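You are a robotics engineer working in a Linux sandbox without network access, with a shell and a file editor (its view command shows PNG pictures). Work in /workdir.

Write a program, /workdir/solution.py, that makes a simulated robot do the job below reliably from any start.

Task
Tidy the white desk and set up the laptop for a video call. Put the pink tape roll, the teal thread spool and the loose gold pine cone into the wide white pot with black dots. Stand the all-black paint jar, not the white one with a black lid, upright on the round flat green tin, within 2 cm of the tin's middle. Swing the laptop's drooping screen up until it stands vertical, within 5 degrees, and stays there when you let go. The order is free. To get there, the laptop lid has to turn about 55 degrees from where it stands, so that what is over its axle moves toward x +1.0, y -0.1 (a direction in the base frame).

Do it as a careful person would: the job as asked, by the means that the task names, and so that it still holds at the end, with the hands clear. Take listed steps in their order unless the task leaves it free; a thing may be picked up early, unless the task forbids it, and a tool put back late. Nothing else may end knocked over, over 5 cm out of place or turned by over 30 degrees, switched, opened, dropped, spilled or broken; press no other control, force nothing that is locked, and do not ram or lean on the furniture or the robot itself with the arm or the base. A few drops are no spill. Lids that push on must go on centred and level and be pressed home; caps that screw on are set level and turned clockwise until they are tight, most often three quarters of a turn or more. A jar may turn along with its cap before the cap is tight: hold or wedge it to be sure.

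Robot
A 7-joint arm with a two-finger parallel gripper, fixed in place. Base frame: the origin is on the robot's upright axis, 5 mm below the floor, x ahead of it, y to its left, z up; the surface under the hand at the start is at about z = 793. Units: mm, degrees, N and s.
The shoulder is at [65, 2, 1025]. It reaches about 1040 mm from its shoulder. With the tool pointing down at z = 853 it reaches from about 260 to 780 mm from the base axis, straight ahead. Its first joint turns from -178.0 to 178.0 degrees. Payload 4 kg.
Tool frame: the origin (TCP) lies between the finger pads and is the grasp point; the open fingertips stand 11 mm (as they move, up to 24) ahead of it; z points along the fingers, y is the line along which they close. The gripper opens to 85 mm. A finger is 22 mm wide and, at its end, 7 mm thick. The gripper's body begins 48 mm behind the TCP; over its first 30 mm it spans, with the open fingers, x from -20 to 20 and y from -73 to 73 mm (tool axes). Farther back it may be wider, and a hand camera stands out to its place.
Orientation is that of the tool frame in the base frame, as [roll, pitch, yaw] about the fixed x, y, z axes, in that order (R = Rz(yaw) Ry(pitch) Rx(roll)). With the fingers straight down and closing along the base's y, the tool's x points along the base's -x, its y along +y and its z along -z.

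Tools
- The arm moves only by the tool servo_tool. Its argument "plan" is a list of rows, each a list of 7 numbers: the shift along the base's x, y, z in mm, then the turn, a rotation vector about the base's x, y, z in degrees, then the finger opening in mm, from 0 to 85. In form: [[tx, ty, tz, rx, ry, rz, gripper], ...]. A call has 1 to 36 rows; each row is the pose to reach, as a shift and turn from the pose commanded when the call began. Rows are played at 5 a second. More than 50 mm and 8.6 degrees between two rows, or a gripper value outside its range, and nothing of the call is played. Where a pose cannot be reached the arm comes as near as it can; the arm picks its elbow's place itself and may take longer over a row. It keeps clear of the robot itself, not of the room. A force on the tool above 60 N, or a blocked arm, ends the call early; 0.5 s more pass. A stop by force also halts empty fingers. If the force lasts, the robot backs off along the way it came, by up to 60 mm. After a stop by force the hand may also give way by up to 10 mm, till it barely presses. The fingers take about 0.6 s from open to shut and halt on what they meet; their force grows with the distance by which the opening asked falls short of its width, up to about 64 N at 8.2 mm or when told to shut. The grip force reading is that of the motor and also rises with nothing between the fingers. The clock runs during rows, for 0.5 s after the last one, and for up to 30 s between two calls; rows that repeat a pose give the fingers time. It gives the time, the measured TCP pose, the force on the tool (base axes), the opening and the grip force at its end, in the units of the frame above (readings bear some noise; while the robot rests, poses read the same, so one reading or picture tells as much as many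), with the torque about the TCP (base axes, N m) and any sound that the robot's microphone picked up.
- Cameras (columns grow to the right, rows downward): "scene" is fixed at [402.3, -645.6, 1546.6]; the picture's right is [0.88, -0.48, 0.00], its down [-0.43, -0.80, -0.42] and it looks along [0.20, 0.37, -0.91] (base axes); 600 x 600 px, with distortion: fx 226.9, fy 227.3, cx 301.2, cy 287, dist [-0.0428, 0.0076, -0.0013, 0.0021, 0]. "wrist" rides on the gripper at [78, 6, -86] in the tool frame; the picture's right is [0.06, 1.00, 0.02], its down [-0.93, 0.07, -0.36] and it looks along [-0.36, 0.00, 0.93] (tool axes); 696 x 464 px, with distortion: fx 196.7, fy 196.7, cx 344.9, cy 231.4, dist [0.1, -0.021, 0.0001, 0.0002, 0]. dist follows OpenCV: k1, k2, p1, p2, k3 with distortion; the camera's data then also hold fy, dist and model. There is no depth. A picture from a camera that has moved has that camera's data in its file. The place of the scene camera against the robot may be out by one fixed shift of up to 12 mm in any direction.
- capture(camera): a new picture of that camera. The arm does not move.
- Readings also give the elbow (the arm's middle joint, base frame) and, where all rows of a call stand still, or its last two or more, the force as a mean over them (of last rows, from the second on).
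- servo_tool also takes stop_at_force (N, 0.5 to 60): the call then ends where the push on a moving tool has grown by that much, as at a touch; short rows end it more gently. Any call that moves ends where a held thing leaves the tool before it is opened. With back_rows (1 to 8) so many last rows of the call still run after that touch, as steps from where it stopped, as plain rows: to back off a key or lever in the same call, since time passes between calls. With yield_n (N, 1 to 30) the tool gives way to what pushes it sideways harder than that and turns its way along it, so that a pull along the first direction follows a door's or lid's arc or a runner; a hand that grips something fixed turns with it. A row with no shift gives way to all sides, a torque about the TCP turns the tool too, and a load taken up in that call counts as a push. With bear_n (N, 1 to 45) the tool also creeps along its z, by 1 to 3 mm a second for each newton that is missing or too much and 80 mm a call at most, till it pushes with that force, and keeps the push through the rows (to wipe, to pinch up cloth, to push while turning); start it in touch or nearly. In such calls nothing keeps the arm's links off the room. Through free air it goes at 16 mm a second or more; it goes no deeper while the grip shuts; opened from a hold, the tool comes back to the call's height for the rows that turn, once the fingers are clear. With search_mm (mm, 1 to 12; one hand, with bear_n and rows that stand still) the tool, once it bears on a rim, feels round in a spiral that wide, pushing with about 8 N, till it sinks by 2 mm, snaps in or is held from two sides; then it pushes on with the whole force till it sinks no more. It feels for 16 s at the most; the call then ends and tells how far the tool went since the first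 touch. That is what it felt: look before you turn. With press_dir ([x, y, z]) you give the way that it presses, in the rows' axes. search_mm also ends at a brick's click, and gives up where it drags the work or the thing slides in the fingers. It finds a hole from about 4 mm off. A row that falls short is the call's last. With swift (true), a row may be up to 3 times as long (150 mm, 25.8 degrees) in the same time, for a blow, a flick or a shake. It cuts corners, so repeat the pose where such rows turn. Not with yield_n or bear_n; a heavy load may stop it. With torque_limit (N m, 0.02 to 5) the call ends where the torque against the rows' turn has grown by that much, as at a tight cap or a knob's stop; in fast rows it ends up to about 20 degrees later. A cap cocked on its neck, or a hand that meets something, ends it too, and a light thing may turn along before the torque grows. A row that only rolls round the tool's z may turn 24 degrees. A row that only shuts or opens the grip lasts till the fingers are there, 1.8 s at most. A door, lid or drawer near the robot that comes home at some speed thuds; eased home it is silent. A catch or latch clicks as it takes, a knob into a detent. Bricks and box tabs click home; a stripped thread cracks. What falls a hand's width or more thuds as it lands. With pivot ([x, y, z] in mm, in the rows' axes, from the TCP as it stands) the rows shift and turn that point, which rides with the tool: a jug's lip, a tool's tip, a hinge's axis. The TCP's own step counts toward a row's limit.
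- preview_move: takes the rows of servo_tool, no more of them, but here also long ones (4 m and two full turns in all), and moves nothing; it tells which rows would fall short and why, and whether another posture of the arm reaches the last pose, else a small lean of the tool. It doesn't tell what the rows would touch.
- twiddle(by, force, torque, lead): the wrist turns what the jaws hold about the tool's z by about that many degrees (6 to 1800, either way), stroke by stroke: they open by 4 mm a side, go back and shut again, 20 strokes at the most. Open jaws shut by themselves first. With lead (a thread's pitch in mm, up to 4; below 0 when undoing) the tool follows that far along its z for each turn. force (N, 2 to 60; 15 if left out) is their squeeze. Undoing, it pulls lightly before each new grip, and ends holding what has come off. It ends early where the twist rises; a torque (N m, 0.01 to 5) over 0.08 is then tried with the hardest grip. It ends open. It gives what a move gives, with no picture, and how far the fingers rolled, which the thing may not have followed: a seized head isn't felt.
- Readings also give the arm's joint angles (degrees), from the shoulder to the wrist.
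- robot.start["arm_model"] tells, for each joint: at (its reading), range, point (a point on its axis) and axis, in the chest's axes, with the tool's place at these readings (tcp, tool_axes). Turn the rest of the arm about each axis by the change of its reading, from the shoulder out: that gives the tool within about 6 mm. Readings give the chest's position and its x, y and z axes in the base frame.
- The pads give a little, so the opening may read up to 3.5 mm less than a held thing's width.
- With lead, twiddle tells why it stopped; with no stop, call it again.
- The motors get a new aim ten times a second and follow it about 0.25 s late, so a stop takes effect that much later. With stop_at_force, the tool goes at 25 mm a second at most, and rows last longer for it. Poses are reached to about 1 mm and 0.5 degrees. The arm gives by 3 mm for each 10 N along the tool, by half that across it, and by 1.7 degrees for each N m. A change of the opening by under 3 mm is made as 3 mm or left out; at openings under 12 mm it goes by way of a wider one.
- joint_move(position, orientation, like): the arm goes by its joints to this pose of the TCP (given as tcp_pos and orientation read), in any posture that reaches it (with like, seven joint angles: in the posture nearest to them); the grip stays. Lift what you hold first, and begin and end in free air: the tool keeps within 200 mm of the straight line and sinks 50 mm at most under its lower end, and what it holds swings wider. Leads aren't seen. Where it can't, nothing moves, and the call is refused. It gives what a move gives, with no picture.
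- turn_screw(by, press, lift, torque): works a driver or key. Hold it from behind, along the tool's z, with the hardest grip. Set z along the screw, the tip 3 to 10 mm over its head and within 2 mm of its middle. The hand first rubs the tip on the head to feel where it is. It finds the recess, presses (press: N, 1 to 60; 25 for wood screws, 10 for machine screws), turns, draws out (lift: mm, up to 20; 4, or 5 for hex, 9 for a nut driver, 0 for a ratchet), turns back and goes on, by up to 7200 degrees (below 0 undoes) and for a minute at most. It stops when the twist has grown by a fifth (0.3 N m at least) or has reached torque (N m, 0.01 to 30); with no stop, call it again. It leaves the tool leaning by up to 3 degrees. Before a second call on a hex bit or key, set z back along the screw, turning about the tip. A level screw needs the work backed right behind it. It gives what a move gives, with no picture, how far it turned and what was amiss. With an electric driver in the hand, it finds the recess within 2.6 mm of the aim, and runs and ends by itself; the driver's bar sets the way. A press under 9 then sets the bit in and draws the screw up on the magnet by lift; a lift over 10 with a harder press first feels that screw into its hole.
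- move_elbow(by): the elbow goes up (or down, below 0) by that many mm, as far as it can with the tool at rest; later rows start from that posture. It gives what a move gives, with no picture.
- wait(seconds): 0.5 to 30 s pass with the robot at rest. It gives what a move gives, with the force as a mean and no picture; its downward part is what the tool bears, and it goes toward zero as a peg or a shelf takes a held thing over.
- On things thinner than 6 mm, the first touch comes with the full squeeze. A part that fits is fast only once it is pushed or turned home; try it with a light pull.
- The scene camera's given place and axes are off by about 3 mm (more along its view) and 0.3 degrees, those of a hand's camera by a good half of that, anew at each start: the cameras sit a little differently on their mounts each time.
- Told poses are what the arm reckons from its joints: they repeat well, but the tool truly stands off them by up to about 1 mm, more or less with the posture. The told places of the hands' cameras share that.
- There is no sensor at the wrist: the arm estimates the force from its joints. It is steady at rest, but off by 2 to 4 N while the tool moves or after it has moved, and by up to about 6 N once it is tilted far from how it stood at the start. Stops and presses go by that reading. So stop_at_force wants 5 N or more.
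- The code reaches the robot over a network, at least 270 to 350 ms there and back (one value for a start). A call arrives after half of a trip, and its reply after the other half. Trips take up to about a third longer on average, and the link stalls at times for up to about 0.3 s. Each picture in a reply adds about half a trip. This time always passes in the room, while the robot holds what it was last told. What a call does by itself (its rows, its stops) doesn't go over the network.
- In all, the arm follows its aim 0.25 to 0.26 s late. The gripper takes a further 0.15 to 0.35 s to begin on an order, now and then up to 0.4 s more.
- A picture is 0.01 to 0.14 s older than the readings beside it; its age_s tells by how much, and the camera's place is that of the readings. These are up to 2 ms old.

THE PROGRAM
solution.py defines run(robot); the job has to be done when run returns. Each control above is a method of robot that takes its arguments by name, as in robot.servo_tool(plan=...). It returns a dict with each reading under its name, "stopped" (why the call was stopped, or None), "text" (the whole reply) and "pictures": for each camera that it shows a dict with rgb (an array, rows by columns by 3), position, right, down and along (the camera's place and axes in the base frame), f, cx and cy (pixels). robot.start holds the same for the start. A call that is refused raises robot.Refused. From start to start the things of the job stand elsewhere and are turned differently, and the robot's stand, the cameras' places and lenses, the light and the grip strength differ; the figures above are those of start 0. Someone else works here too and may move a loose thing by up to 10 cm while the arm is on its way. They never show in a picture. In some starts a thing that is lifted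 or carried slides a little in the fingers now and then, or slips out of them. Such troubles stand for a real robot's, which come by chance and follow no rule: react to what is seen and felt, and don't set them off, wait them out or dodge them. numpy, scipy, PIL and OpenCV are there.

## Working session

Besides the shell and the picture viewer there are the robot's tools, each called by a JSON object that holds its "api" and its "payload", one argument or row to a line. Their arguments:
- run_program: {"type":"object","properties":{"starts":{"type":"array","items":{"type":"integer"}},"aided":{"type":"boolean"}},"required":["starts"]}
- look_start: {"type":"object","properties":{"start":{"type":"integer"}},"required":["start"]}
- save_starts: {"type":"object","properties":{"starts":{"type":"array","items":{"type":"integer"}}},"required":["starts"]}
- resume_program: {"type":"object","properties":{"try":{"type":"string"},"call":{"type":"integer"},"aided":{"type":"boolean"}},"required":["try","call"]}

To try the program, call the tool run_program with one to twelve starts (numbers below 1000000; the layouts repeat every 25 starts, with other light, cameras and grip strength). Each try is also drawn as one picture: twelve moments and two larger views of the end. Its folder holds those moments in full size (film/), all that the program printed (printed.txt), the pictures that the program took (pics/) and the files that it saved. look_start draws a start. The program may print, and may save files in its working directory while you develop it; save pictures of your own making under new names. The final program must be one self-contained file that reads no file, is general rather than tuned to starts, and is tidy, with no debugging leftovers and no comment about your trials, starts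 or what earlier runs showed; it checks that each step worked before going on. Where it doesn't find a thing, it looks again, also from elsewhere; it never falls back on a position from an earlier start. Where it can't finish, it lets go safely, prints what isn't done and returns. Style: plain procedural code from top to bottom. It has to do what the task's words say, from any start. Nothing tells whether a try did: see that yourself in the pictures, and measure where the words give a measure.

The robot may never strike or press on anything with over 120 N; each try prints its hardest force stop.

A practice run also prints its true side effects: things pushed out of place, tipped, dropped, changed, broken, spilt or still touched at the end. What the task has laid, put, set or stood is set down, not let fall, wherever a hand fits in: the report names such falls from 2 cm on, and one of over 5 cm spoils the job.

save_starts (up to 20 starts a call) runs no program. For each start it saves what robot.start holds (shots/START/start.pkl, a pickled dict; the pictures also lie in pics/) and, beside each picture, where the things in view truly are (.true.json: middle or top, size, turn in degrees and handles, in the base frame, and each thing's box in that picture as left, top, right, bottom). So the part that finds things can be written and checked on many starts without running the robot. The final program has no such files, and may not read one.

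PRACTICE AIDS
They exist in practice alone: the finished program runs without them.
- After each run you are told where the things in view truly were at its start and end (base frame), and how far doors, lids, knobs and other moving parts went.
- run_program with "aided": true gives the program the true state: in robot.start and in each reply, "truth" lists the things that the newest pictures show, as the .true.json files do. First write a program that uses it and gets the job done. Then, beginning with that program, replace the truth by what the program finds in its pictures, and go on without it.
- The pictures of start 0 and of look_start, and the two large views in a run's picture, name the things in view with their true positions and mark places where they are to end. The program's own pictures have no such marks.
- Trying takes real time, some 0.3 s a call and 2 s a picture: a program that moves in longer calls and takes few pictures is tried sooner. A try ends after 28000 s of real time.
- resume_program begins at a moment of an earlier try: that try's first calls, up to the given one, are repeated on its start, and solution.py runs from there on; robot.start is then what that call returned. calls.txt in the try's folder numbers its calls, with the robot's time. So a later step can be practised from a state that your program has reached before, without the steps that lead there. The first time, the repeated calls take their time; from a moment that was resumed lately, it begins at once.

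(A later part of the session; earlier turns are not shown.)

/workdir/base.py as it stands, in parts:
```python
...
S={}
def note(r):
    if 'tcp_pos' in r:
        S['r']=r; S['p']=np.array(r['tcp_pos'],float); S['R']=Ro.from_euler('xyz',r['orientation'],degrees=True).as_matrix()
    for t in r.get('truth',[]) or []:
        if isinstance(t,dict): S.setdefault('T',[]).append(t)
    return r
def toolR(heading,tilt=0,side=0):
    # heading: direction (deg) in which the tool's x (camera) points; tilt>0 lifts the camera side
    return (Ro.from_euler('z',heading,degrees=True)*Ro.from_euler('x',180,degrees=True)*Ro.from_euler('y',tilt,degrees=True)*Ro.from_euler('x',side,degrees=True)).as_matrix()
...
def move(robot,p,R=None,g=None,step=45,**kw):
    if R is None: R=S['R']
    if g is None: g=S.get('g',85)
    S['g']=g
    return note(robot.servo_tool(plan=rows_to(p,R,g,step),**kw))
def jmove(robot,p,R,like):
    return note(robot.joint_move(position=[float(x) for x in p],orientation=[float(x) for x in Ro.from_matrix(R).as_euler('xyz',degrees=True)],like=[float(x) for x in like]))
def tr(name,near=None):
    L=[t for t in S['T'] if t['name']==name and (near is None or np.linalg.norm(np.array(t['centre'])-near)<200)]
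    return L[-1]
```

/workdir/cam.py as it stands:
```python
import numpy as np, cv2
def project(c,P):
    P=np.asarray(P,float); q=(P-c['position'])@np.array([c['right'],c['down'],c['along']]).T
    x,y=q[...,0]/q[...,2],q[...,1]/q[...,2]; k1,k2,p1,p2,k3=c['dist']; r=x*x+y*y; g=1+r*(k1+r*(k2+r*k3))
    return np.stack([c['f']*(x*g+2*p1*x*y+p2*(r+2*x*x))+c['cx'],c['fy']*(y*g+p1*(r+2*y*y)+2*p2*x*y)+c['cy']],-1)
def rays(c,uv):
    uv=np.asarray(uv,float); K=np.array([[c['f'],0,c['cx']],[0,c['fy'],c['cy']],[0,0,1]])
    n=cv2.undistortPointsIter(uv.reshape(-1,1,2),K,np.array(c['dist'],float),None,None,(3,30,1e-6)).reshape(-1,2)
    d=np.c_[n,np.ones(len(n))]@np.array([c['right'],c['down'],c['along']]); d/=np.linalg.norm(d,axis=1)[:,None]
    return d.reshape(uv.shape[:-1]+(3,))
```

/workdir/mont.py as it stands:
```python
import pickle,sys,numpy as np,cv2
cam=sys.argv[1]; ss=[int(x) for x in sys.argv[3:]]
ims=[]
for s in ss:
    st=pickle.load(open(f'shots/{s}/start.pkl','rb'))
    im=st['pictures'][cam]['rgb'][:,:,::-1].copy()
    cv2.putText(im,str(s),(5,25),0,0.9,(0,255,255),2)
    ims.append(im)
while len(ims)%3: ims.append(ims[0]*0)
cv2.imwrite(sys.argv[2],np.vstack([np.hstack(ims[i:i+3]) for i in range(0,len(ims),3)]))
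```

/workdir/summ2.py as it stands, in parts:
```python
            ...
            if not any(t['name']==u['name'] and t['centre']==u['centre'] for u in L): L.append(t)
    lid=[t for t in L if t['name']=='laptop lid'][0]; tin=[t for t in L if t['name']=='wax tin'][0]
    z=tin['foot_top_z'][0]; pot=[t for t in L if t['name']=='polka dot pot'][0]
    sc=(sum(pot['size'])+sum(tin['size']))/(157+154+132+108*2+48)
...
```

View /workdir/v/a.png

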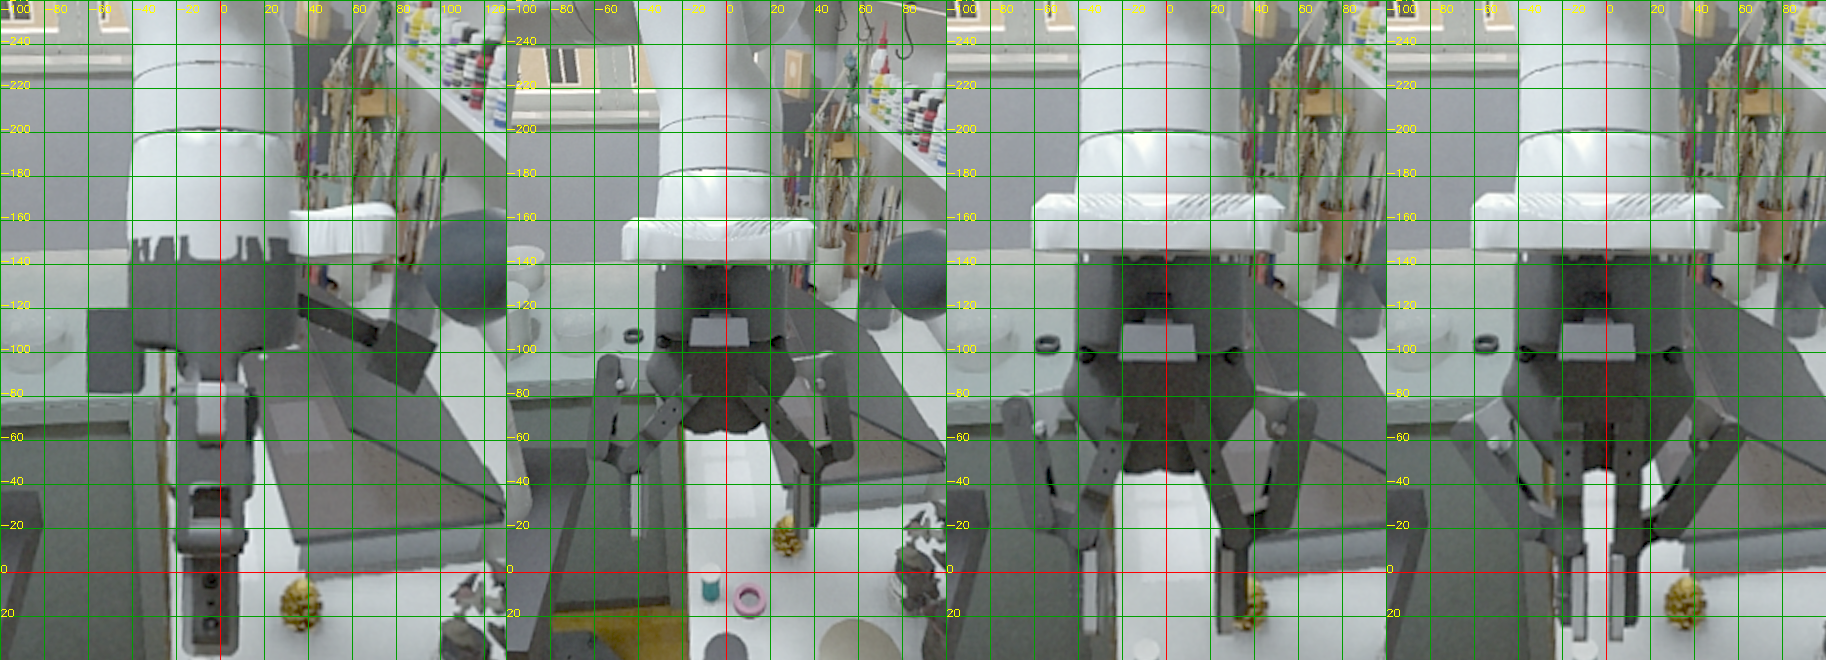

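```bash
cd /workdir; cat > dev.py <<'E'
import json,pickle,numpy as np,cv2
from cam import *
np.set_printoptions(suppress=True,precision=1,linewidth=200)
def truth(s):
    L=[]
    for k in (s%25,s%25+25):
      if k>39: continue
      for c in('scene','wrist'):
        for t in json.load(open(f'/workdir/shots/{k}/pics/000_{c}.true.json'))['things']:
            if not any(t['name']==u['name'] and np.linalg.norm(np.subtract(t['centre'],u['centre']))<5 for u in L): L.append(t)
    return L
def frame(L):
    lid=[t for t in L if t['name']=='laptop lid'][0]; tin=[t for t in L if t['name']=='wax tin'][0]
    z=tin['foot_top_z'][0]; pot=[t for t in L if t['name']=='polka dot pot'][0]
    sc=(sum(pot['size'])+sum(tin['size']))/(157+154+132+108*2+48)
    ay=np.array(lid['axis']);ay/=np.linalg.norm(ay); ax=np.cross(ay,[0,0,1]); R=np.array([ax,ay,[0,0,1]])
    o=np.array(lid['pivot']);o[2]=z
    return o,R,sc
def start(s): return pickle.load(open(f'/workdir/shots/{s}/start.pkl','rb'))
def tri(obs):
    A=np.zeros((3,3));b=np.zeros(3);Ls=[]
    for s,uv in obs.items():
        c=start(s)['pictures']['scene'];o,R,sc=frame(truth(s))
        d=R@rays(c,uv);p=R@(c['position']-o)/sc;M=np.eye(3)-np.outer(d,d);A+=M;b+=M@p;Ls.append((M,p))
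    x=np.linalg.solve(A,b);return x,np.array([np.linalg.norm(M@(x-p)) for M,p in Ls])
E
python3 -c "
from dev import *
print('lamp mouth',tri({2:(258,140),3:(200,125),5:(222,175),4:(263,112),1:(230,235),10:(205,262),0:(263,85)}))
print('lamp tail',tri({2:(195,98),3:(115,75),5:(152,138),4:(259,62),1:(196,212),10:(186,252),0:(257,30)}))
print('shelf corner',tri({2:(58,163),5:(24,222),4:(272,70),1:(117,266),10:(131,267),0:(279,28)}))
print('drawer knob',tri({1:(157,81),10:(156,173)}))
print('desk corner',tri({1:(325,472),2:(360,535),3:(321,495),5:(329,503),4:(176,217),10:(185,455)}))
print('plant top',tri({1:(195,352),2:(145,350),3:(122,345),5:(145,350),4:(252,142),10:(151,337)}))
"
python3 mont.py scene v/a.png 9 12 13 15 20 24
```

```text
lamp mouth (array([-123.4,  226.9,  462.2]), array([18.5,  1.1,  9.4, 17.2, 10.7, 22.7,  5.5]))
lamp tail (array([-91.1, 299.3, 536.3]), array([ 3.4,  4.9,  7.3, 13.8,  6.7, 11.4, 16.6]))
shelf corner (array([ 15.7, 456.9, 482.9]), array([ 6.1,  3.5, 21.6,  5.3,  5.7, 15.5]))
drawer knob (array([-88. , 339.1, 782.7]), array([0.1, 0.1]))
desk corner (array([-452.8,  545.3,   21.7]), array([ 5.8, 17.1, 19.6, 15.8, 25.8, 69.4]))
plant top (array([-86.3, 481.3, 250.1]), array([33.5, 26.1,  5.2, 11.2, 17.6, 16.8]))
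```

View /workdir/v/a.png

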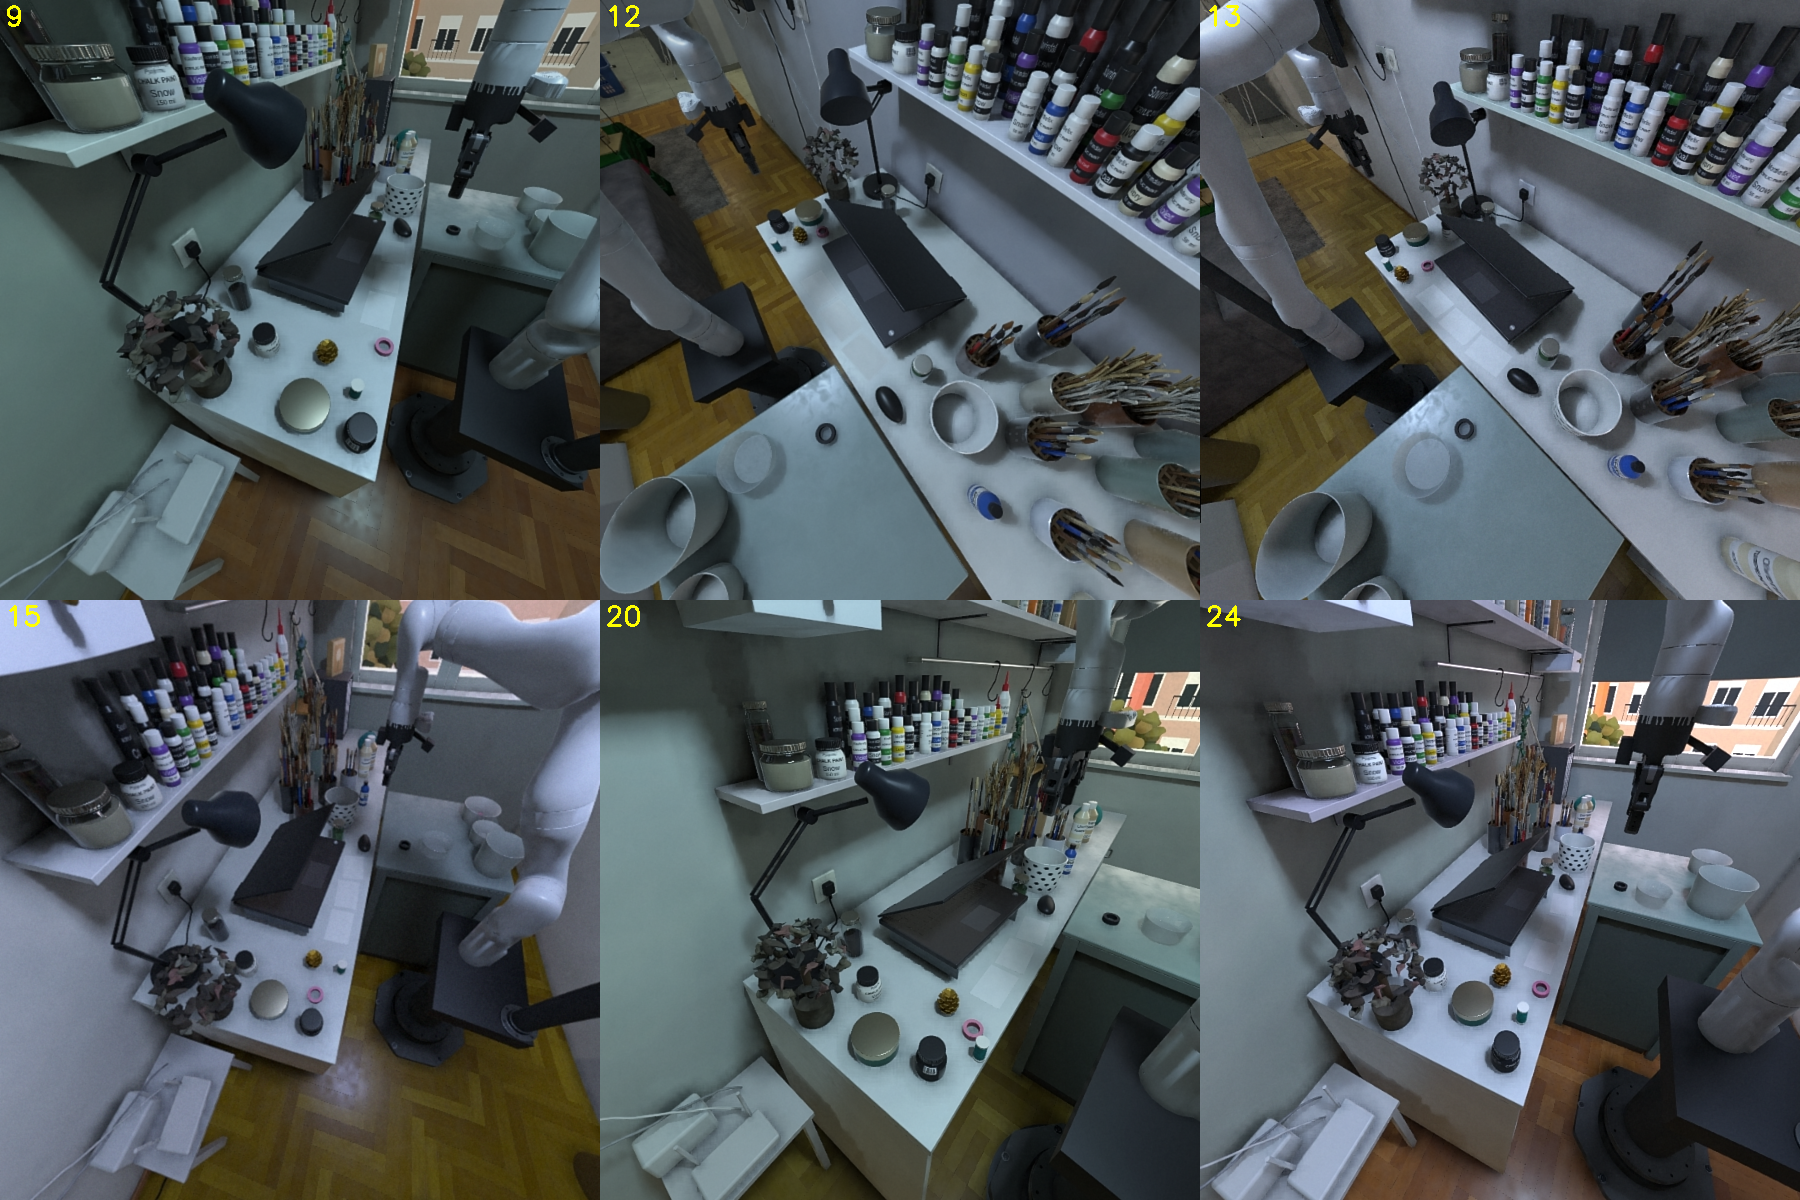

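```bash
cd /workdir; cat >> base.py <<'E'
def true_frame():
    lid=tr('laptop lid'); tin=tr('wax tin'); z=tin['foot_top_z'][0]; sc=tin['size'][0]/108
    ay=np.array(lid['axis']);ay/=np.linalg.norm(ay); ax=np.cross(ay,[0,0,1]); D=np.array([ax,ay,[0,0,1]])
    o=np.array(lid['pivot']);o[2]=z
    return o,D,sc,np.degrees(np.arctan2(ax[1],ax[0]))
E
cat base.py > solution.py; cat >> solution.py <<'E'
def run(robot):
    r=note(robot.start); out={'start':r['pictures']['wrist'],'scene':r['pictures']['scene']}
    o,D,sc,yaw=true_frame()
    def shot(n):
        q=robot.capture(camera='wrist'); note(q); out[n]=q['pictures']['wrist']; out[n]['tcp']=S['p']; out[n]['R']=S['R']; print(n,S['r']['joint angles'],S['r']['stopped'])
    jmove(robot,np.array([420,-140,1180])@D,toolR(yaw,30),[-yaw+20,0,0,85,0,65,10]); print(S['r']['text']); shot('mid')
    move(robot,np.array([420,-480,1130])@D,toolR(yaw-15,25)); shot('right')
    pot=np.array(tr('polka dot pot')['centre']); az=np.degrees(np.arctan2(pot[1],pot[0]-60)); u=np.array([np.cos(np.radians(az)),np.sin(np.radians(az)),0])
    move(robot,pot-70*u+[0,0,160],toolR(az,25)); shot('pot')
    move(robot,np.array([420,-300,1150])@D,toolR(yaw,25))
    move(robot,np.array([420,200,1130])@D,toolR(yaw,25)); shot('left')
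    move(robot,o+np.array([-420,290,0])*sc@D+[0,0,190],toolR(yaw,15)); shot('near1')
    move(robot,o+np.array([-420,450,0])*sc@D+[0,0,190],toolR(yaw,15)); shot('near2')
    out['truth']=S['T']
    pickle.dump(out,open('views.pkl','wb'))
E
python3 -c "
from base import *
print(toolR(0,25)*100)"
```

```text
[[  90.6    0.    42.3]
 [   0.  -100.    -0. ]
 [  42.3    0.   -90.6]]
```

{"api": "run_program", "payload": {
  "starts": [100,103],
  "aided": true
}}

```text
start 100: the program ran to its end; ended at 28 s after 13 calls; force stops 0; side effects: none; picture: runs/005_start100/film.png
truly, at the start (base frame, mm): paper tape roll middle [416.0, 48.0, 801.0], turned 151.0 degrees; polka dot pot middle [432.0, -683.0, 858.0], turned 84.0 degrees; thread spool middle [372.0, 181.0, 822.0], turned 11.0 degrees; pine cone middle [494.0, 121.0, 826.0], turned 2.0 degrees; chalk paint pot middle [444.0, 203.0, 832.0], turned 153.0 degrees; wax tin middle [546.0, 240.0, 817.0], turned -107.0 degrees; laptop lid middle [636.0, -223.0, 974.0], turned to 35.0 degrees (shut 0.0, open 125.0); note slip middle [403.0, -81.0, 793.0], its own corners [[362.0, -15.0, 793.0], [360.0, -146.0, 793.0], [444.0, -147.0, 793.0], [446.0, -16.0, 793.0]], 100% lying open; laptop middle [610.0, -221.0, 879.0], turned -95.0 degrees; note slip middle [400.0, -228.0, 793.0], its own corners [[355.0, -165.0, 793.0], [362.0, -296.0, 793.0], [446.0, -291.0, 793.0], [439.0, -160.0, 793.0]], 100% lying open; laptop riser middle [608.0, -221.0, 831.0], turned -95.0 degrees; laptop power key middle [485.0, -395.0, 889.0], slid to -0.0 (shut 0.0, open 3.0)
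truly, at the end (base frame, mm): paper tape roll middle [416.0, 48.0, 801.0], turned 151.0 degrees; polka dot pot middle [432.0, -683.0, 858.0], turned 84.0 degrees; thread spool middle [372.0, 181.0, 822.0], turned 11.0 degrees; pine cone middle [494.0, 121.0, 826.0], turned 2.0 degrees; chalk paint pot middle [444.0, 203.0, 832.0], turned 153.0 degrees; wax tin middle [546.0, 240.0, 817.0], turned -107.0 degrees; laptop lid middle [636.0, -223.0, 974.0], turned to 35.0 degrees (shut 0.0, open 125.0); chalk paint pot middle [656.0, 146.0, 832.0], turned -91.0 degrees; note slip middle [403.0, -81.0, 793.0], its own corners [[362.0, -15.0, 793.0], [360.0, -146.0, 793.0], [444.0, -147.0, 793.0], [446.0, -16.0, 793.0]], 100% lying open; pine cone topiary middle [745.0, 271.0, 925.0], turned -77.0 degrees
truly, parts that move: laptop lid turns from 0 (shut) to 125 (open) degrees: 35 at the start, 35 to 35 on the way, 35 at the end; laptop power key slides from 0 (shut) to 3 (open) mm: -0 at the start, -0 to -0 on the way, -0 at the end
t: 10.3
tcp_pos: [405.7, -176.9, 1180.0]
orientation: [-179.9, -29.8, -5.1]
ft_force: [1.4, -1.3, -0.6]
torque: [0.21, 0.29, 0.3]
finger_gap: 85.1
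grip_force: 0.0
joint angles: [0.3, -11.4, 31.8, 97.9, -8.0, 65.3, 29.0]
elbow: [-20.0, -7.0, 1438.1]
chest position: [-0.0, -0.0, 1024.9]
chest axes: [[1.0, 0.0, 0.0], [0.0, 1.0, 0.0], [0.0, 0.0, 1.0]]
mid [0.3, -11.4, 31.8, 97.9, -8.0, 65.3, 29.0] None
right [-42.0, 32.0, 51.2, 61.6, -47.2, 85.5, 65.2] None
pot [-36.1, 47.9, 60.8, 61.9, -51.7, 67.2, 27.2] None
left [17.9, -1.2, -16.6, 97.4, 17.0, 65.0, -44.3] None
near1 [12.8, -3.7, -10.5, 124.9, 9.1, 45.7, -34.5] None
near2 [32.1, 11.6, -18.3, 108.7, 19.6, 53.3, -65.8] None

start 103: the program ran to its end; ended at 27 s after 13 calls; force stops 0; side effects: none; picture: runs/005_start103/film.png
truly, at the start (base frame, mm): paper tape roll middle [242.0, 314.0, 793.0], turned -56.0 degrees; polka dot pot middle [819.0, -88.0, 850.0], turned -59.0 degrees; thread spool middle [163.0, 337.0, 814.0], turned 161.0 degrees; pine cone middle [274.0, 414.0, 818.0], turned 12.0 degrees; chalk paint pot middle [106.0, 415.0, 824.0], turned -69.0 degrees; wax tin middle [157.0, 516.0, 809.0], turned -25.0 degrees; laptop lid middle [592.0, 320.0, 963.0], turned to 35.0 degrees (shut 0.0, open 125.0); laptop middle [573.0, 302.0, 869.0], turned -47.0 degrees; laptop power key middle [618.0, 96.0, 880.0], slid to -0.0 (shut 0.0, open 3.0); note slip middle [438.0, 143.0, 786.0], its own corners [[362.0, 152.0, 785.0], [462.0, 70.0, 785.0], [514.0, 134.0, 786.0], [414.0, 216.0, 786.0]], 100% lying open; note slip middle [332.0, 242.0, 786.0], its own corners [[257.0, 256.0, 785.0], [351.0, 167.0, 785.0], [408.0, 228.0, 786.0], [313.0, 316.0, 785.0]], 100% lying open; laptop riser middle [570.0, 300.0, 823.0], turned -47.0 degrees; note slip middle [544.0, 44.0, 786.0], its own corners [[467.0, 47.0, 785.0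], [573.0, -27.0, 786.0], [621.0, 41.0, 785.0], [515.0, 115.0, 785.0]], 100% lying open
truly, at the end (base frame, mm): paper tape roll middle [242.0, 314.0, 793.0], turned -56.0 degrees; polka dot pot middle [819.0, -88.0, 850.0], turned -59.0 degrees; thread spool middle [163.0, 337.0, 814.0], turned 161.0 degrees; pine cone middle [274.0, 414.0, 818.0], turned 12.0 degrees; chalk paint pot middle [106.0, 415.0, 824.0], turned -69.0 degrees; wax tin middle [157.0, 516.0, 809.0], turned -25.0 degrees; laptop lid middle [592.0, 320.0, 963.0], turned to 35.0 degrees (shut 0.0, open 125.0); chalk paint pot middle [334.0, 577.0, 824.0], turned -43.0 degrees; pine cone topiary middle [303.0, 711.0, 915.0], turned -38.0 degrees; note slip middle [332.0, 242.0, 786.0], its own corners [[257.0, 256.0, 785.0], [351.0, 167.0, 785.0], [408.0, 228.0, 786.0], [313.0, 316.0, 785.0]], 100% lying open
truly, parts that move: laptop lid turns from 0 (shut) to 125 (open) degrees: 35 at the start, 35 to 35 on the way, 35 at the end; laptop power key slides from 0 (shut) to 3 (open) mm: -0 at the start, -0 to -0 on the way, -0 at the end
t: 6.7
tcp_pos: [402.8, 183.7, 1180.2]
orientation: [-179.8, -30.0, 42.9]
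ft_force: [-1.1, -0.3, 0.4]
torque: [0.03, -0.16, 0.08]
finger_gap: 85.3
grip_force: 0.1
joint angles: [-3.4, -9.9, -16.9, 97.8, -18.7, 65.9, 32.8]
elbow: [-14.0, -1.0, 1439.2]
chest position: [0.1, 0.1, 1024.7]
chest axes: [[1.0, 0.0, 0.0], [0.0, 1.0, 0.0], [0.0, 0.0, 1.0]]
mid [-3.4, -9.9, -16.9, 97.8, -18.7, 65.9, 32.8] None
right [-16.1, 22.4, -1.1, 68.2, -17.4, 71.3, 46.2] None
pot [-0.9, 37.6, 11.8, 65.3, -10.2, 53.0, 6.5] None
left [36.6, 10.3, -60.2, 90.4, 30.4, 70.7, -59.3] None
near1 [23.3, 5.4, -57.6, 120.1, 18.9, 46.5, -49.0] None
near2 [60.9, 23.6, -49.9, 102.2, 36.3, 60.5, -82.2] None
```

```bash
cd /workdir; cat >> dev.py <<'E'
import glob
def views(s): return pickle.load(open(sorted(glob.glob(f'/workdir/runs/*_start{s}/views.pkl'))[-1],'rb'))
def grid(ims,n,path):
    ims=list(ims)
    while len(ims)%n: ims.append(ims[0]*0)
    cv2.imwrite(path,np.vstack([np.hstack(ims[i:i+n]) for i in range(0,len(ims),n)]))
def bgr(c): return c['rgb'][:,:,::-1].copy()
E
python3 -c "
from dev import *
v=views(100);grid([bgr(v[k]) for k in('mid','right','pot','left','near1','near2')],3,'v/a.png')"
```

```text
(no output)
```

View /workdir/v/a.png

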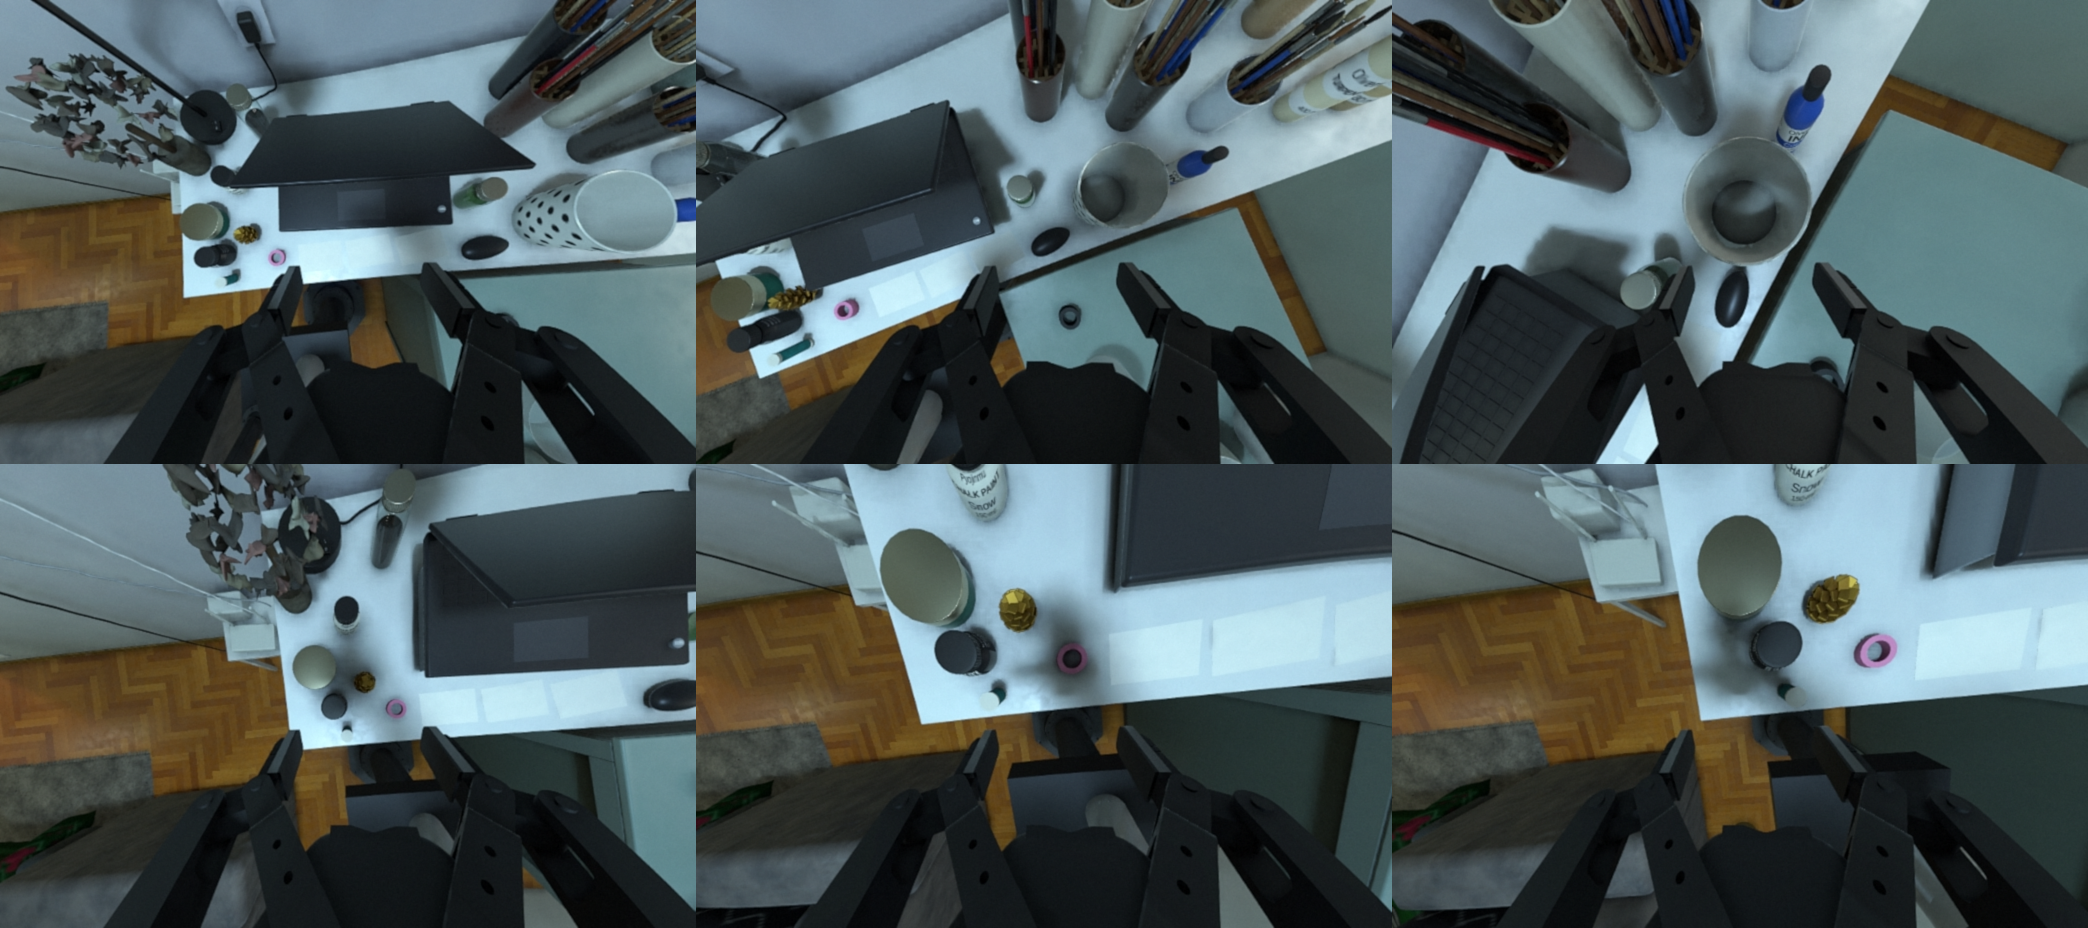

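```bash
cd /workdir; ls; cat > t2.py <<'E'
from dev import *
v=views(100); L=v['truth']; pot=[t for t in L if t['name']=='polka dot pot'][0]; print(pot); C=np.array(pot['centre']); z0,z1=pot['foot_top_z']
ims=[]
def ortho(c,P):
    uv=project(c,P).astype(np.float32); return cv2.remap(bgr(c),uv[...,0],uv[...,1],cv2.INTER_CUBIC)
k=3
a,b=np.meshgrid(np.arange(-100,100,1/k),np.arange(-100,100,1/k))
for n,z in(('pot',z1),('pot',z0+9)):
    im=ortho(v[n],np.stack([C[0]-b,C[1]-a,0*a+z],-1))
    for r in range(40,90,10):
        for an in range(0,360,45): cv2.ellipse(im,(300,300),(r*k,r*k),0,an,an+8,(0,255,255) if r!=60 else (0,0,255),1)
    ims.append(im)
c=start(10)['pictures']['wrist']; pot=[t for t in truth(10) if t['name']=='polka dot pot'][0]; C=np.array(pot['centre']); sc=0.888
c=v['mid']; pot=[t for t in L if t['name']=='polka dot pot'][0]; C=np.array(pot['centre'])
im=cv2.resize(bgr(c),None,fx=3,fy=3,interpolation=cv2.INTER_CUBIC); th=np.linspace(0,2*np.pi,40)
for z,r in((z0,55),(z0+66,68),(z1,77)):
    for u in project(c,np.c_[C[0]+r*np.cos(th),C[1]+r*np.sin(th),0*th+z]): cv2.circle(im,(int(u[0]*3+1),int(u[1]*3+1)),1,(0,0,255),-1)
ims.append(im[330:930,-600:])
grid(ims,3,'v/a.png')
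E
python3 t2.py
```

```text
base.py
cam.py
dev.py
mont.py
pics
runs
shots
solution.py
start0
summ.py
summ2.py
t1.py
v
{'name': 'polka dot pot', 'centre': [432.0, -683.0, 858.0], 'size': [157.0, 154.0, 132.0], 'yaw': 84.0, 'tilt': 0, 'foot_top_z': [793.0, 924.0]}
```

View /workdir/v/a.png

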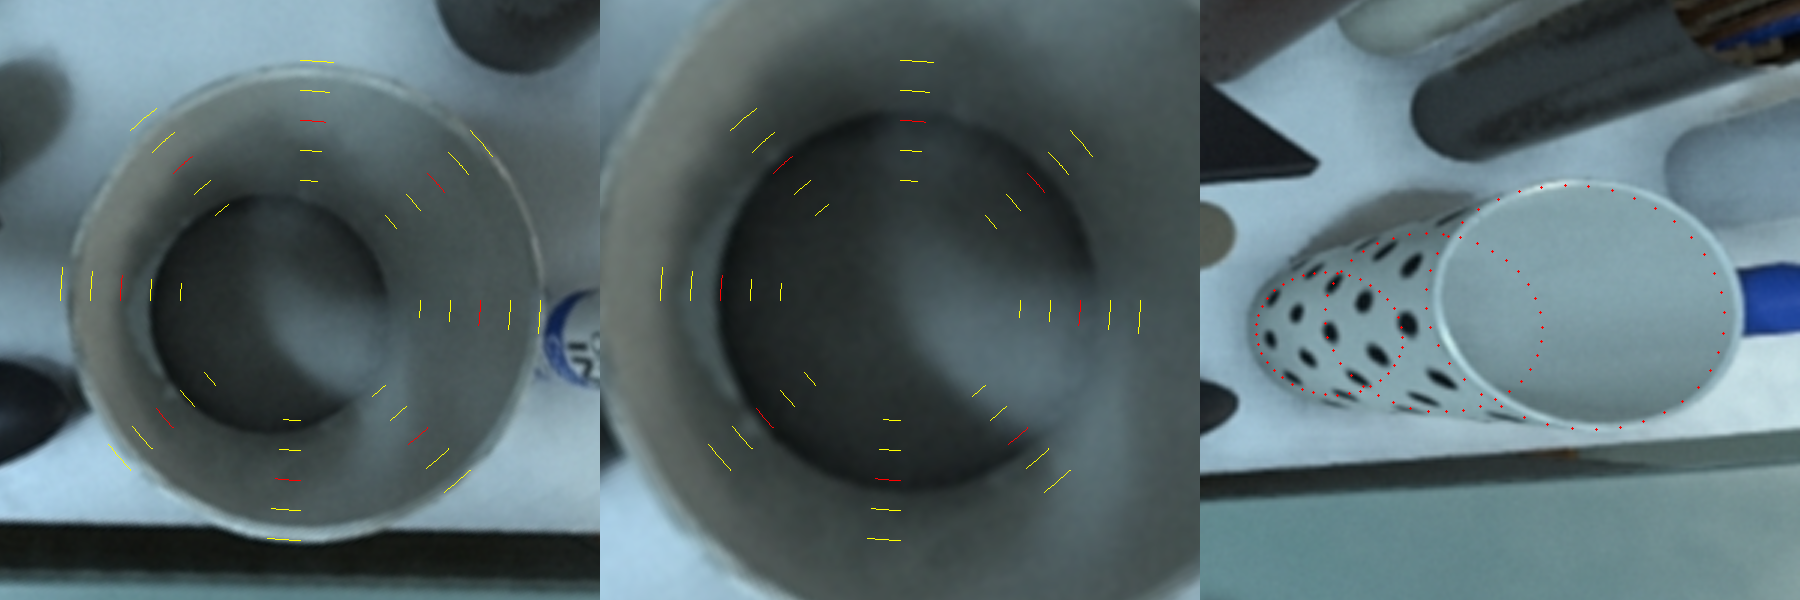

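```bash
cd /workdir; cat base.py > solution.py; cat >> solution.py <<'E'
def pr(n):
    r=S['r']; print(n,r['tcp_pos'],r['ft_force'],r['finger_gap'],r['grip_force'],r['joint angles'],r['stopped'],r.get('sound',''))
def run(robot):
    r=note(robot.start)
    o,D,sc,yaw=true_frame(); piv=np.array(tr('laptop lid')['pivot'])
    jmove(robot,np.array([420,-140,1180])@D,toolR(yaw,30),[-yaw+20,0,0,85,0,65,10])
    R=toolR(yaw,62); tip=R@[11,0,24]
    def at(a,rad,off=0):
        a=np.radians(a); return piv+np.array([-rad*np.cos(a)-(3.5+off)*np.sin(a),0,rad*np.sin(a)-(3.5+off)*np.cos(a)])@D-tip
    rc=284*sc-30
    move(robot,at(35,rc+80,25),R,0); pr('pre')
    move(robot,at(35,rc,25),R,0); pr('under')
    for a in list(range(35,91,5)):
        move(robot,at(a,rc),R,0,step=8); pr(a)
        if a in(50,70,90): note(robot.capture(camera='wrist')); print(tr('laptop lid'))
    move(robot,at(90,rc,100),R,0);note(robot.capture(camera='wrist')); print(tr('laptop lid'))
    move(robot,np.array([420,0,1150])@D,toolR(yaw,25),70)
    tape=np.array(tr('paper tape roll',o+np.array([-350,300,0])@D)['centre'])
    move(robot,tape+[0,0,150],toolR(yaw,0),70)
    move(robot,tape+[0,0,30],toolR(yaw,0),70)
    move(robot,tape+[0,0,0],toolR(yaw,0),70,step=3,stop_at_force=6);pr('touch'); print(o, S['r']['text'])
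    move(robot,[*tape[:2],o[2]+25],toolR(yaw,0),70)
    move(robot,[*tape[:2],o[2]+25],toolR(yaw,0),48*sc-4);pr('grip')
    move(robot,tape+[0,0,220],toolR(yaw,0));pr('lift');robot.capture(camera='wrist')
    pot=np.array(tr('polka dot pot')['centre']); az=np.degrees(np.arctan2(pot[1],pot[0]-60)); u=np.array([np.cos(np.radians(az)),np.sin(np.radians(az)),0])
    R=toolR(az,15)
    move(robot,[*pot[:2],o[2]+180],R);pr('above');robot.capture(camera='wrist')
    move(robot,[*(pot+u*10)[:2],o[2]+120],R);pr('in')
    move(robot,[*(pot+u*20)[:2],o[2]+9+22+30],R,step=4,stop_at_force=6);pr('down');note(robot.capture(camera='wrist'));print(tr('polka dot pot'),tr('paper tape roll',pot))
    move(robot,S['p'],R,48*sc+6);pr('open');note(robot.capture(camera='wrist'));print(tr('polka dot pot'),tr('paper tape roll',pot))
    move(robot,[*pot[:2],o[2]+180],R,step=15);pr('above');note(robot.capture(camera='wrist'));print(tr('polka dot pot'),tr('paper tape roll',pot))
E
```

```text
(no output)
```

{"api": "run_program", "payload": {
  "starts": [100,110],
  "aided": true
}}

```text
start 100: the program ran to its end; ended at 69 s after 37 calls; force stops 0; side effects: none; picture: runs/006_start100/film.png
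truly, at the start (base frame, mm): paper tape roll middle [416.0, 48.0, 801.0], turned 151.0 degrees; polka dot pot middle [432.0, -683.0, 858.0], turned 84.0 degrees; thread spool middle [372.0, 181.0, 822.0], turned 11.0 degrees; pine cone middle [494.0, 121.0, 826.0], turned 2.0 degrees; chalk paint pot middle [444.0, 203.0, 832.0], turned 153.0 degrees; wax tin middle [546.0, 240.0, 817.0], turned -107.0 degrees; laptop lid middle [636.0, -223.0, 974.0], turned to 35.0 degrees (shut 0.0, open 125.0); note slip middle [403.0, -81.0, 793.0], its own corners [[362.0, -15.0, 793.0], [360.0, -146.0, 793.0], [444.0, -147.0, 793.0], [446.0, -16.0, 793.0]], 100% lying open; laptop middle [610.0, -221.0, 879.0], turned -95.0 degrees; note slip middle [400.0, -228.0, 793.0], its own corners [[355.0, -165.0, 793.0], [362.0, -296.0, 793.0], [446.0, -291.0, 793.0], [439.0, -160.0, 793.0]], 100% lying open; laptop riser middle [608.0, -221.0, 831.0], turned -95.0 degrees; laptop power key middle [485.0, -395.0, 889.0], slid to -0.0 (shut 0.0, open 3.0)
truly, at the end (base frame, mm): paper tape roll middle [445.0, -706.0, 807.0], turned 94.0 degrees; polka dot pot middle [432.0, -683.0, 858.0], turned 84.0 degrees; thread spool middle [372.0, 181.0, 822.0], turned 11.0 degrees; pine cone middle [494.0, 121.0, 826.0], turned 2.0 degrees; chalk paint pot middle [444.0, 203.0, 832.0], turned 153.0 degrees; wax tin middle [546.0, 240.0, 817.0], turned -107.0 degrees; laptop lid middle [681.0, -228.0, 970.0], turned to 33.1 degrees (shut 0.0, open 125.0); ink bottle middle [419.0, -837.0, 862.0], turned -131.0 degrees; paint brush middle [589.0, -800.0, 945.0], turned -43.0 degrees; paint brush middle [609.0, -800.0, 942.0], turned -4.0 degrees; paint brush middle [589.0, -819.0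, 912.0], turned -52.0 degrees; paint brush middle [589.0, -839.0, 930.0], turned -9.0 degrees; paint brush middle [608.0, -820.0, 942.0], turned -29.0 degrees; bead jar middle [515.0, -506.0, 844.0], turned -146.0 degrees; paint brush middle [628.0, -800.0, 942.0], turned -63.0 degrees; computer mouse middle [379.0, -525.0, 809.0], turned -79.0 degrees
truly, parts that move: laptop lid turns from 0 (shut) to 125 (open) degrees: 35 at the start, 33.1 to 35.1 on the way, 33.1 at the end; laptop power key slides from 0 (shut) to 3 (open) mm: -0 at the start, -0 to -0 on the way, -0 at the end; arm lamp switch turns from -9 (shut) to 9 (open) degrees: -9 at the start, -9 to -9 on the way, -9 at the end
9, 1.0, 0.0], 'pivot': [800.0, -238.0, 892.0], 'now': 33.1, 'shut_open': [0.0, 125.0]}
touch [415.9, 48.7, 808.9] [0.9, 0.0, 2.7] 70.8 0.1 [54.0, 49.1, 72.4, 123.2, -59.6, 56.6, 48.1] stopped in row 9: the force on the tool changed by as much as was asked; the commanded pose now lies on the row's line, as far along as the tool got 
[ 752. -234.  793.] t: 46.0
tcp_pos: [415.9, 48.7, 808.9]
orientation: [179.9, -0.1, -5.1]
ft_force: [0.9, 0.0, 2.7]
torque: [0.0, 0.28, 0.12]
finger_gap: 70.8
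grip_force: 0.1
joint angles: [54.0, 49.1, 72.4, 123.2, -59.6, 56.6, 48.1]
elbow: [256.9, 255.1, 1295.9]
joints allow a turn about the tool's z of: [240.0, -260.0]
chest position: [-0.0, -0.0, 1024.9]
chest axes: [[1.0, 0.0, 0.0], [0.0, 1.0, 0.0], [0.0, 0.0, 1.0]]
stopped in row 9: the force on the tool changed by as much as was asked; the commanded pose now lies on the row's line, as far along as the tool got
grip [416.7, 48.5, 817.8] [1.6, 0.6, 2.3] 47.1 9.6 [54.7, 48.2, 73.5, 122.6, -57.9, 57.3, 46.8] None 
lift [415.0, 48.3, 1020.7] [0.2, 0.8, 1.4] 47.1 9.7 [70.2, 32.9, 97.5, 103.7, -32.9, 82.3, 28.4] None 
above [431.2, -678.1, 972.6] [1.5, -0.4, 1.1] 47.1 9.6 [-59.5, 68.9, 63.8, 3.4, -63.2, 94.5, 1.2] None 
in [437.2, -691.8, 913.3] [1.1, -0.2, 0.2] 47.1 9.3 [-55.9, 72.0, 66.0, 12.6, -64.7, 87.6, 6.1] None 
down [442.1, -700.1, 853.6] [1.3, -0.5, 0.7] 47.1 9.2 [-54.2, 75.7, 64.4, 17.4, -64.0, 81.5, 8.6] None 
{'name': 'polka dot pot', 'centre': [432.0, -683.0, 858.0], 'size': [157.0, 154.0, 132.0], 'yaw': 84.0, 'tilt': 0, 'foot_top_z': [793.0, 924.0]} {'name': 'paper tape roll', 'centre': [444.0, -704.0, 837.0], 'size': [48.0, 48.0, 16.0], 'yaw': 94.0, 'tilt': 15, 'foot_top_z': [821.0, 853.0]}
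open [441.5, -701.0, 853.9] [1.4, -0.4, 0.7] 54.5 0.2 [-54.8, 76.1, 64.8, 15.2, -63.6, 82.2, 7.3] None 
{'name': 'polka dot pot', 'centre': [432.0, -683.0, 858.0], 'size': [157.0, 154.0, 132.0], 'yaw': 84.0, 'tilt': 0, 'foot_top_z': [793.0, 924.0]} {'name': 'paper tape roll', 'centre': [445.0, -706.0, 807.0], 'size': [48.0, 48.0, 16.0], 'yaw': 94.0, 'tilt': 0, 'foot_top_z': [799.0, 815.0]}
above [431.3, -680.3, 972.5] [1.4, -0.4, 0.2] 54.5 0.0 [-60.0, 69.3, 72.6, 1.6, -72.1, 94.8, -0.1] None 
{'name': 'polka dot pot', 'centre': [432.0, -683.0, 858.0], 'size': [157.0, 154.0, 132.0], 'yaw': 84.0, 'tilt': 0, 'foot_top_z': [793.0, 924.0]} {'name': 'paper tape roll', 'centre': [445.0, -706.0, 807.0], 'size': [48.0, 48.0, 16.0], 'yaw': 94.0, 'tilt': 0, 'foot_top_z': [799.0, 815.0]}

start 110: the program ran to its end; ended at 73 s after 37 calls; force stops 0; side effects: none; picture: runs/006_start110/film.png
truly, at the start (base frame, mm): paper tape roll middle [437.0, 41.0, 700.0], turned -141.0 degrees; polka dot pot middle [398.0, -616.0, 751.0], turned -170.0 degrees; thread spool middle [531.0, 31.0, 719.0], turned 122.0 degrees; pine cone middle [464.0, 132.0, 723.0], turned -101.0 degrees; chalk paint pot middle [442.0, 225.0, 728.0], turned -36.0 degrees; wax tin middle [548.0, 180.0, 714.0], turned -103.0 degrees; laptop lid middle [626.0, -232.0, 852.0], turned to 35.0 degrees (shut 0.0, open 125.0); laptop middle [604.0, -228.0, 768.0], turned -100.0 degrees; laptop power key middle [479.0, -370.0, 777.0], slid to -0.0 (shut 0.0, open 3.0); laptop riser middle [602.0, -227.0, 726.0], turned -100.0 degrees; acrylic paint bottle middle [794.0, -272.0, 1178.0], turned -103.0 degrees; acrylic paint bottle middle [796.0, -234.0, 1178.0], turned -113.0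 degrees; acrylic paint bottle middle [805.0, -189.0, 1178.0], turned -89.0 degrees; acrylic paint bottle middle [787.0, -352.0, 1178.0], turned -70.0 degrees; note slip middle [418.0, -216.0, 693.0], its own corners [[383.0, -156.0, 693.0], [379.0, -272.0, 693.0], [453.0, -276.0, 693.0], [458.0, -159.0, 694.0]], 100% lying open; acrylic paint bottle middle [805.0, -149.0, 1178.0], turned -128.0 degrees
truly, at the end (base frame, mm): paper tape roll middle [428.0, -618.0, 705.0], turned -162.0 degrees; polka dot pot middle [397.0, -617.0, 751.0], turned -170.0 degrees; thread spool middle [531.0, 31.0, 719.0], turned 122.0 degrees; pine cone middle [464.0, 132.0, 723.0], turned -101.0 degrees; chalk paint pot middle [442.0, 225.0, 728.0], turned -36.0 degrees; wax tin middle [548.0, 180.0, 714.0], turned -103.0 degrees; laptop lid middle [665.0, -236.0, 845.0], turned to 31.4 degrees (shut 0.0, open 125.0); paint brush middle [537.0, -736.0, 828.0], turned -48.0 degrees; ink bottle middle [384.0, -755.0, 751.0], turned -136.0 degrees; paint brush middle [554.0, -738.0, 825.0], turned -9.0 degrees; paint brush middle [535.0, -753.0, 799.0], turned -57.0 degrees; paint brush middle [552.0, -755.0, 825.0], turned -35.0 degrees; paint brush middle [533.0, -771.0, 815.0], turned -15.0 degrees; paint brush middle [600.0, -562.0, 825.0], turned -46.0 degrees; paint brush middle [592.0, -546.0, 811.0], turned -43.0 degrees; bead jar middle [500.0, -481.0, 738.0], turned -82.0 degrees
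truly, parts that move: laptop lid turns from 0 (shut) to 125 (open) degrees: 35 at the start, 31.4 to 35 on the way, 31.4 at the end; laptop power key slides from 0 (shut) to 3 (open) mm: -0 at the start, -0 to -0 on the way, -0 at the end; arm lamp switch turns from -9 (shut) to 9 (open) degrees: -9 at the start, -9 to -9 on the way, -9 at the end
.1, -78.6, 105.2, 121.5, -92.1, -71.2, 89.8] stopped in row 10: the force on the tool changed by as much as was asked; the commanded pose now lies on the row's line, as far along as the tool got 
[ 728. -251.  693.] t: 51.0
tcp_pos: [437.5, 41.4, 709.1]
orientation: [180.0, 0.1, -10.5]
ft_force: [-1.3, -0.3, 0.5]
torque: [0.14, 0.02, 0.05]
finger_gap: 70.4
grip_force: 0.2
joint angles: [140.1, -78.6, 105.2, 121.5, -92.1, -71.2, 89.8]
elbow: [384.0, -252.9, 1114.0]
joints allow a turn about the tool's z of: [320.0, -80.0]
chest position: [-0.0, 0.0, 1024.6]
chest axes: [[1.0, 0.0, 0.0], [0.0, 1.0, 0.0], [0.0, 0.0, 1.0]]
stopped in row 10: the force on the tool changed by as much as was asked; the commanded pose now lies on the row's line, as far along as the tool got
grip [436.9, 40.5, 717.7] [-0.1, -1.3, -2.1] 42.0 22.3 [139.8, -77.6, 104.3, 121.6, -93.4, -71.5, 90.2] None 
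lift [437.2, 41.3, 920.0] [-0.6, 0.7, -0.1] 42.0 22.1 [134.1, -58.2, 82.2, 111.6, -122.2, -85.0, 103.1] None 
above [397.3, -616.1, 872.8] [0.4, 0.6, -2.2] 38.4 0.0 [91.1, -76.1, 90.4, 61.5, -94.0, -83.9, 145.8] stopped in row 15: the held thing left the tool; the commanded pose is now the measured one 
in [403.0, -624.1, 813.2] [0.6, 1.4, 0.8] 38.4 0.0 [91.4, -81.2, 92.7, 62.3, -90.2, -79.3, 144.2] None 
down [407.0, -634.3, 753.9] [-0.4, 0.7, -1.0] 38.4 0.1 [92.7, -86.2, 94.8, 59.8, -87.2, -75.6, 145.2] None 
{'name': 'polka dot pot', 'centre': [398.0, -616.0, 751.0], 'size': [140.0, 136.0, 117.0], 'yaw': -170.0, 'tilt': 0, 'foot_top_z': [693.0, 810.0]} {'name': 'paper tape roll', 'centre': [429.0, -617.0, 705.0], 'size': [43.0, 43.0, 14.0], 'yaw': -162.0, 'tilt': 0, 'foot_top_z': [699.0, 712.0]}
open [407.1, -634.2, 753.9] [0.0, 0.9, -1.7] 48.4 0.1 [92.6, -86.2, 94.7, 59.9, -87.2, -75.6, 145.7] None 
{'name': 'polka dot pot', 'centre': [397.0, -617.0, 751.0], 'size': [140.0, 136.0, 117.0], 'yaw': -170.0, 'tilt': 0, 'foot_top_z': [693.0, 810.0]} {'name': 'paper tape roll', 'centre': [428.0, -618.0, 705.0], 'size': [43.0, 43.0, 14.0], 'yaw': -162.0, 'tilt': 0, 'foot_top_z': [699.0, 712.0]}
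above [398.4, -615.8, 873.3] [-0.4, -0.7, -2.2] 48.4 0.1 [90.9, -76.7, 89.2, 61.9, -93.0, -84.2, 145.1] None 
{'name': 'polka dot pot', 'centre': [397.0, -617.0, 751.0], 'size': [140.0, 136.0, 117.0], 'yaw': -170.0, 'tilt': 0, 'foot_top_z': [693.0, 810.0]} {'name': 'paper tape roll', 'centre': [428.0, -618.0, 705.0], 'size': [43.0, 43.0, 14.0], 'yaw': -162.0, 'tilt': 0, 'foot_top_z': [699.0, 712.0]}
```

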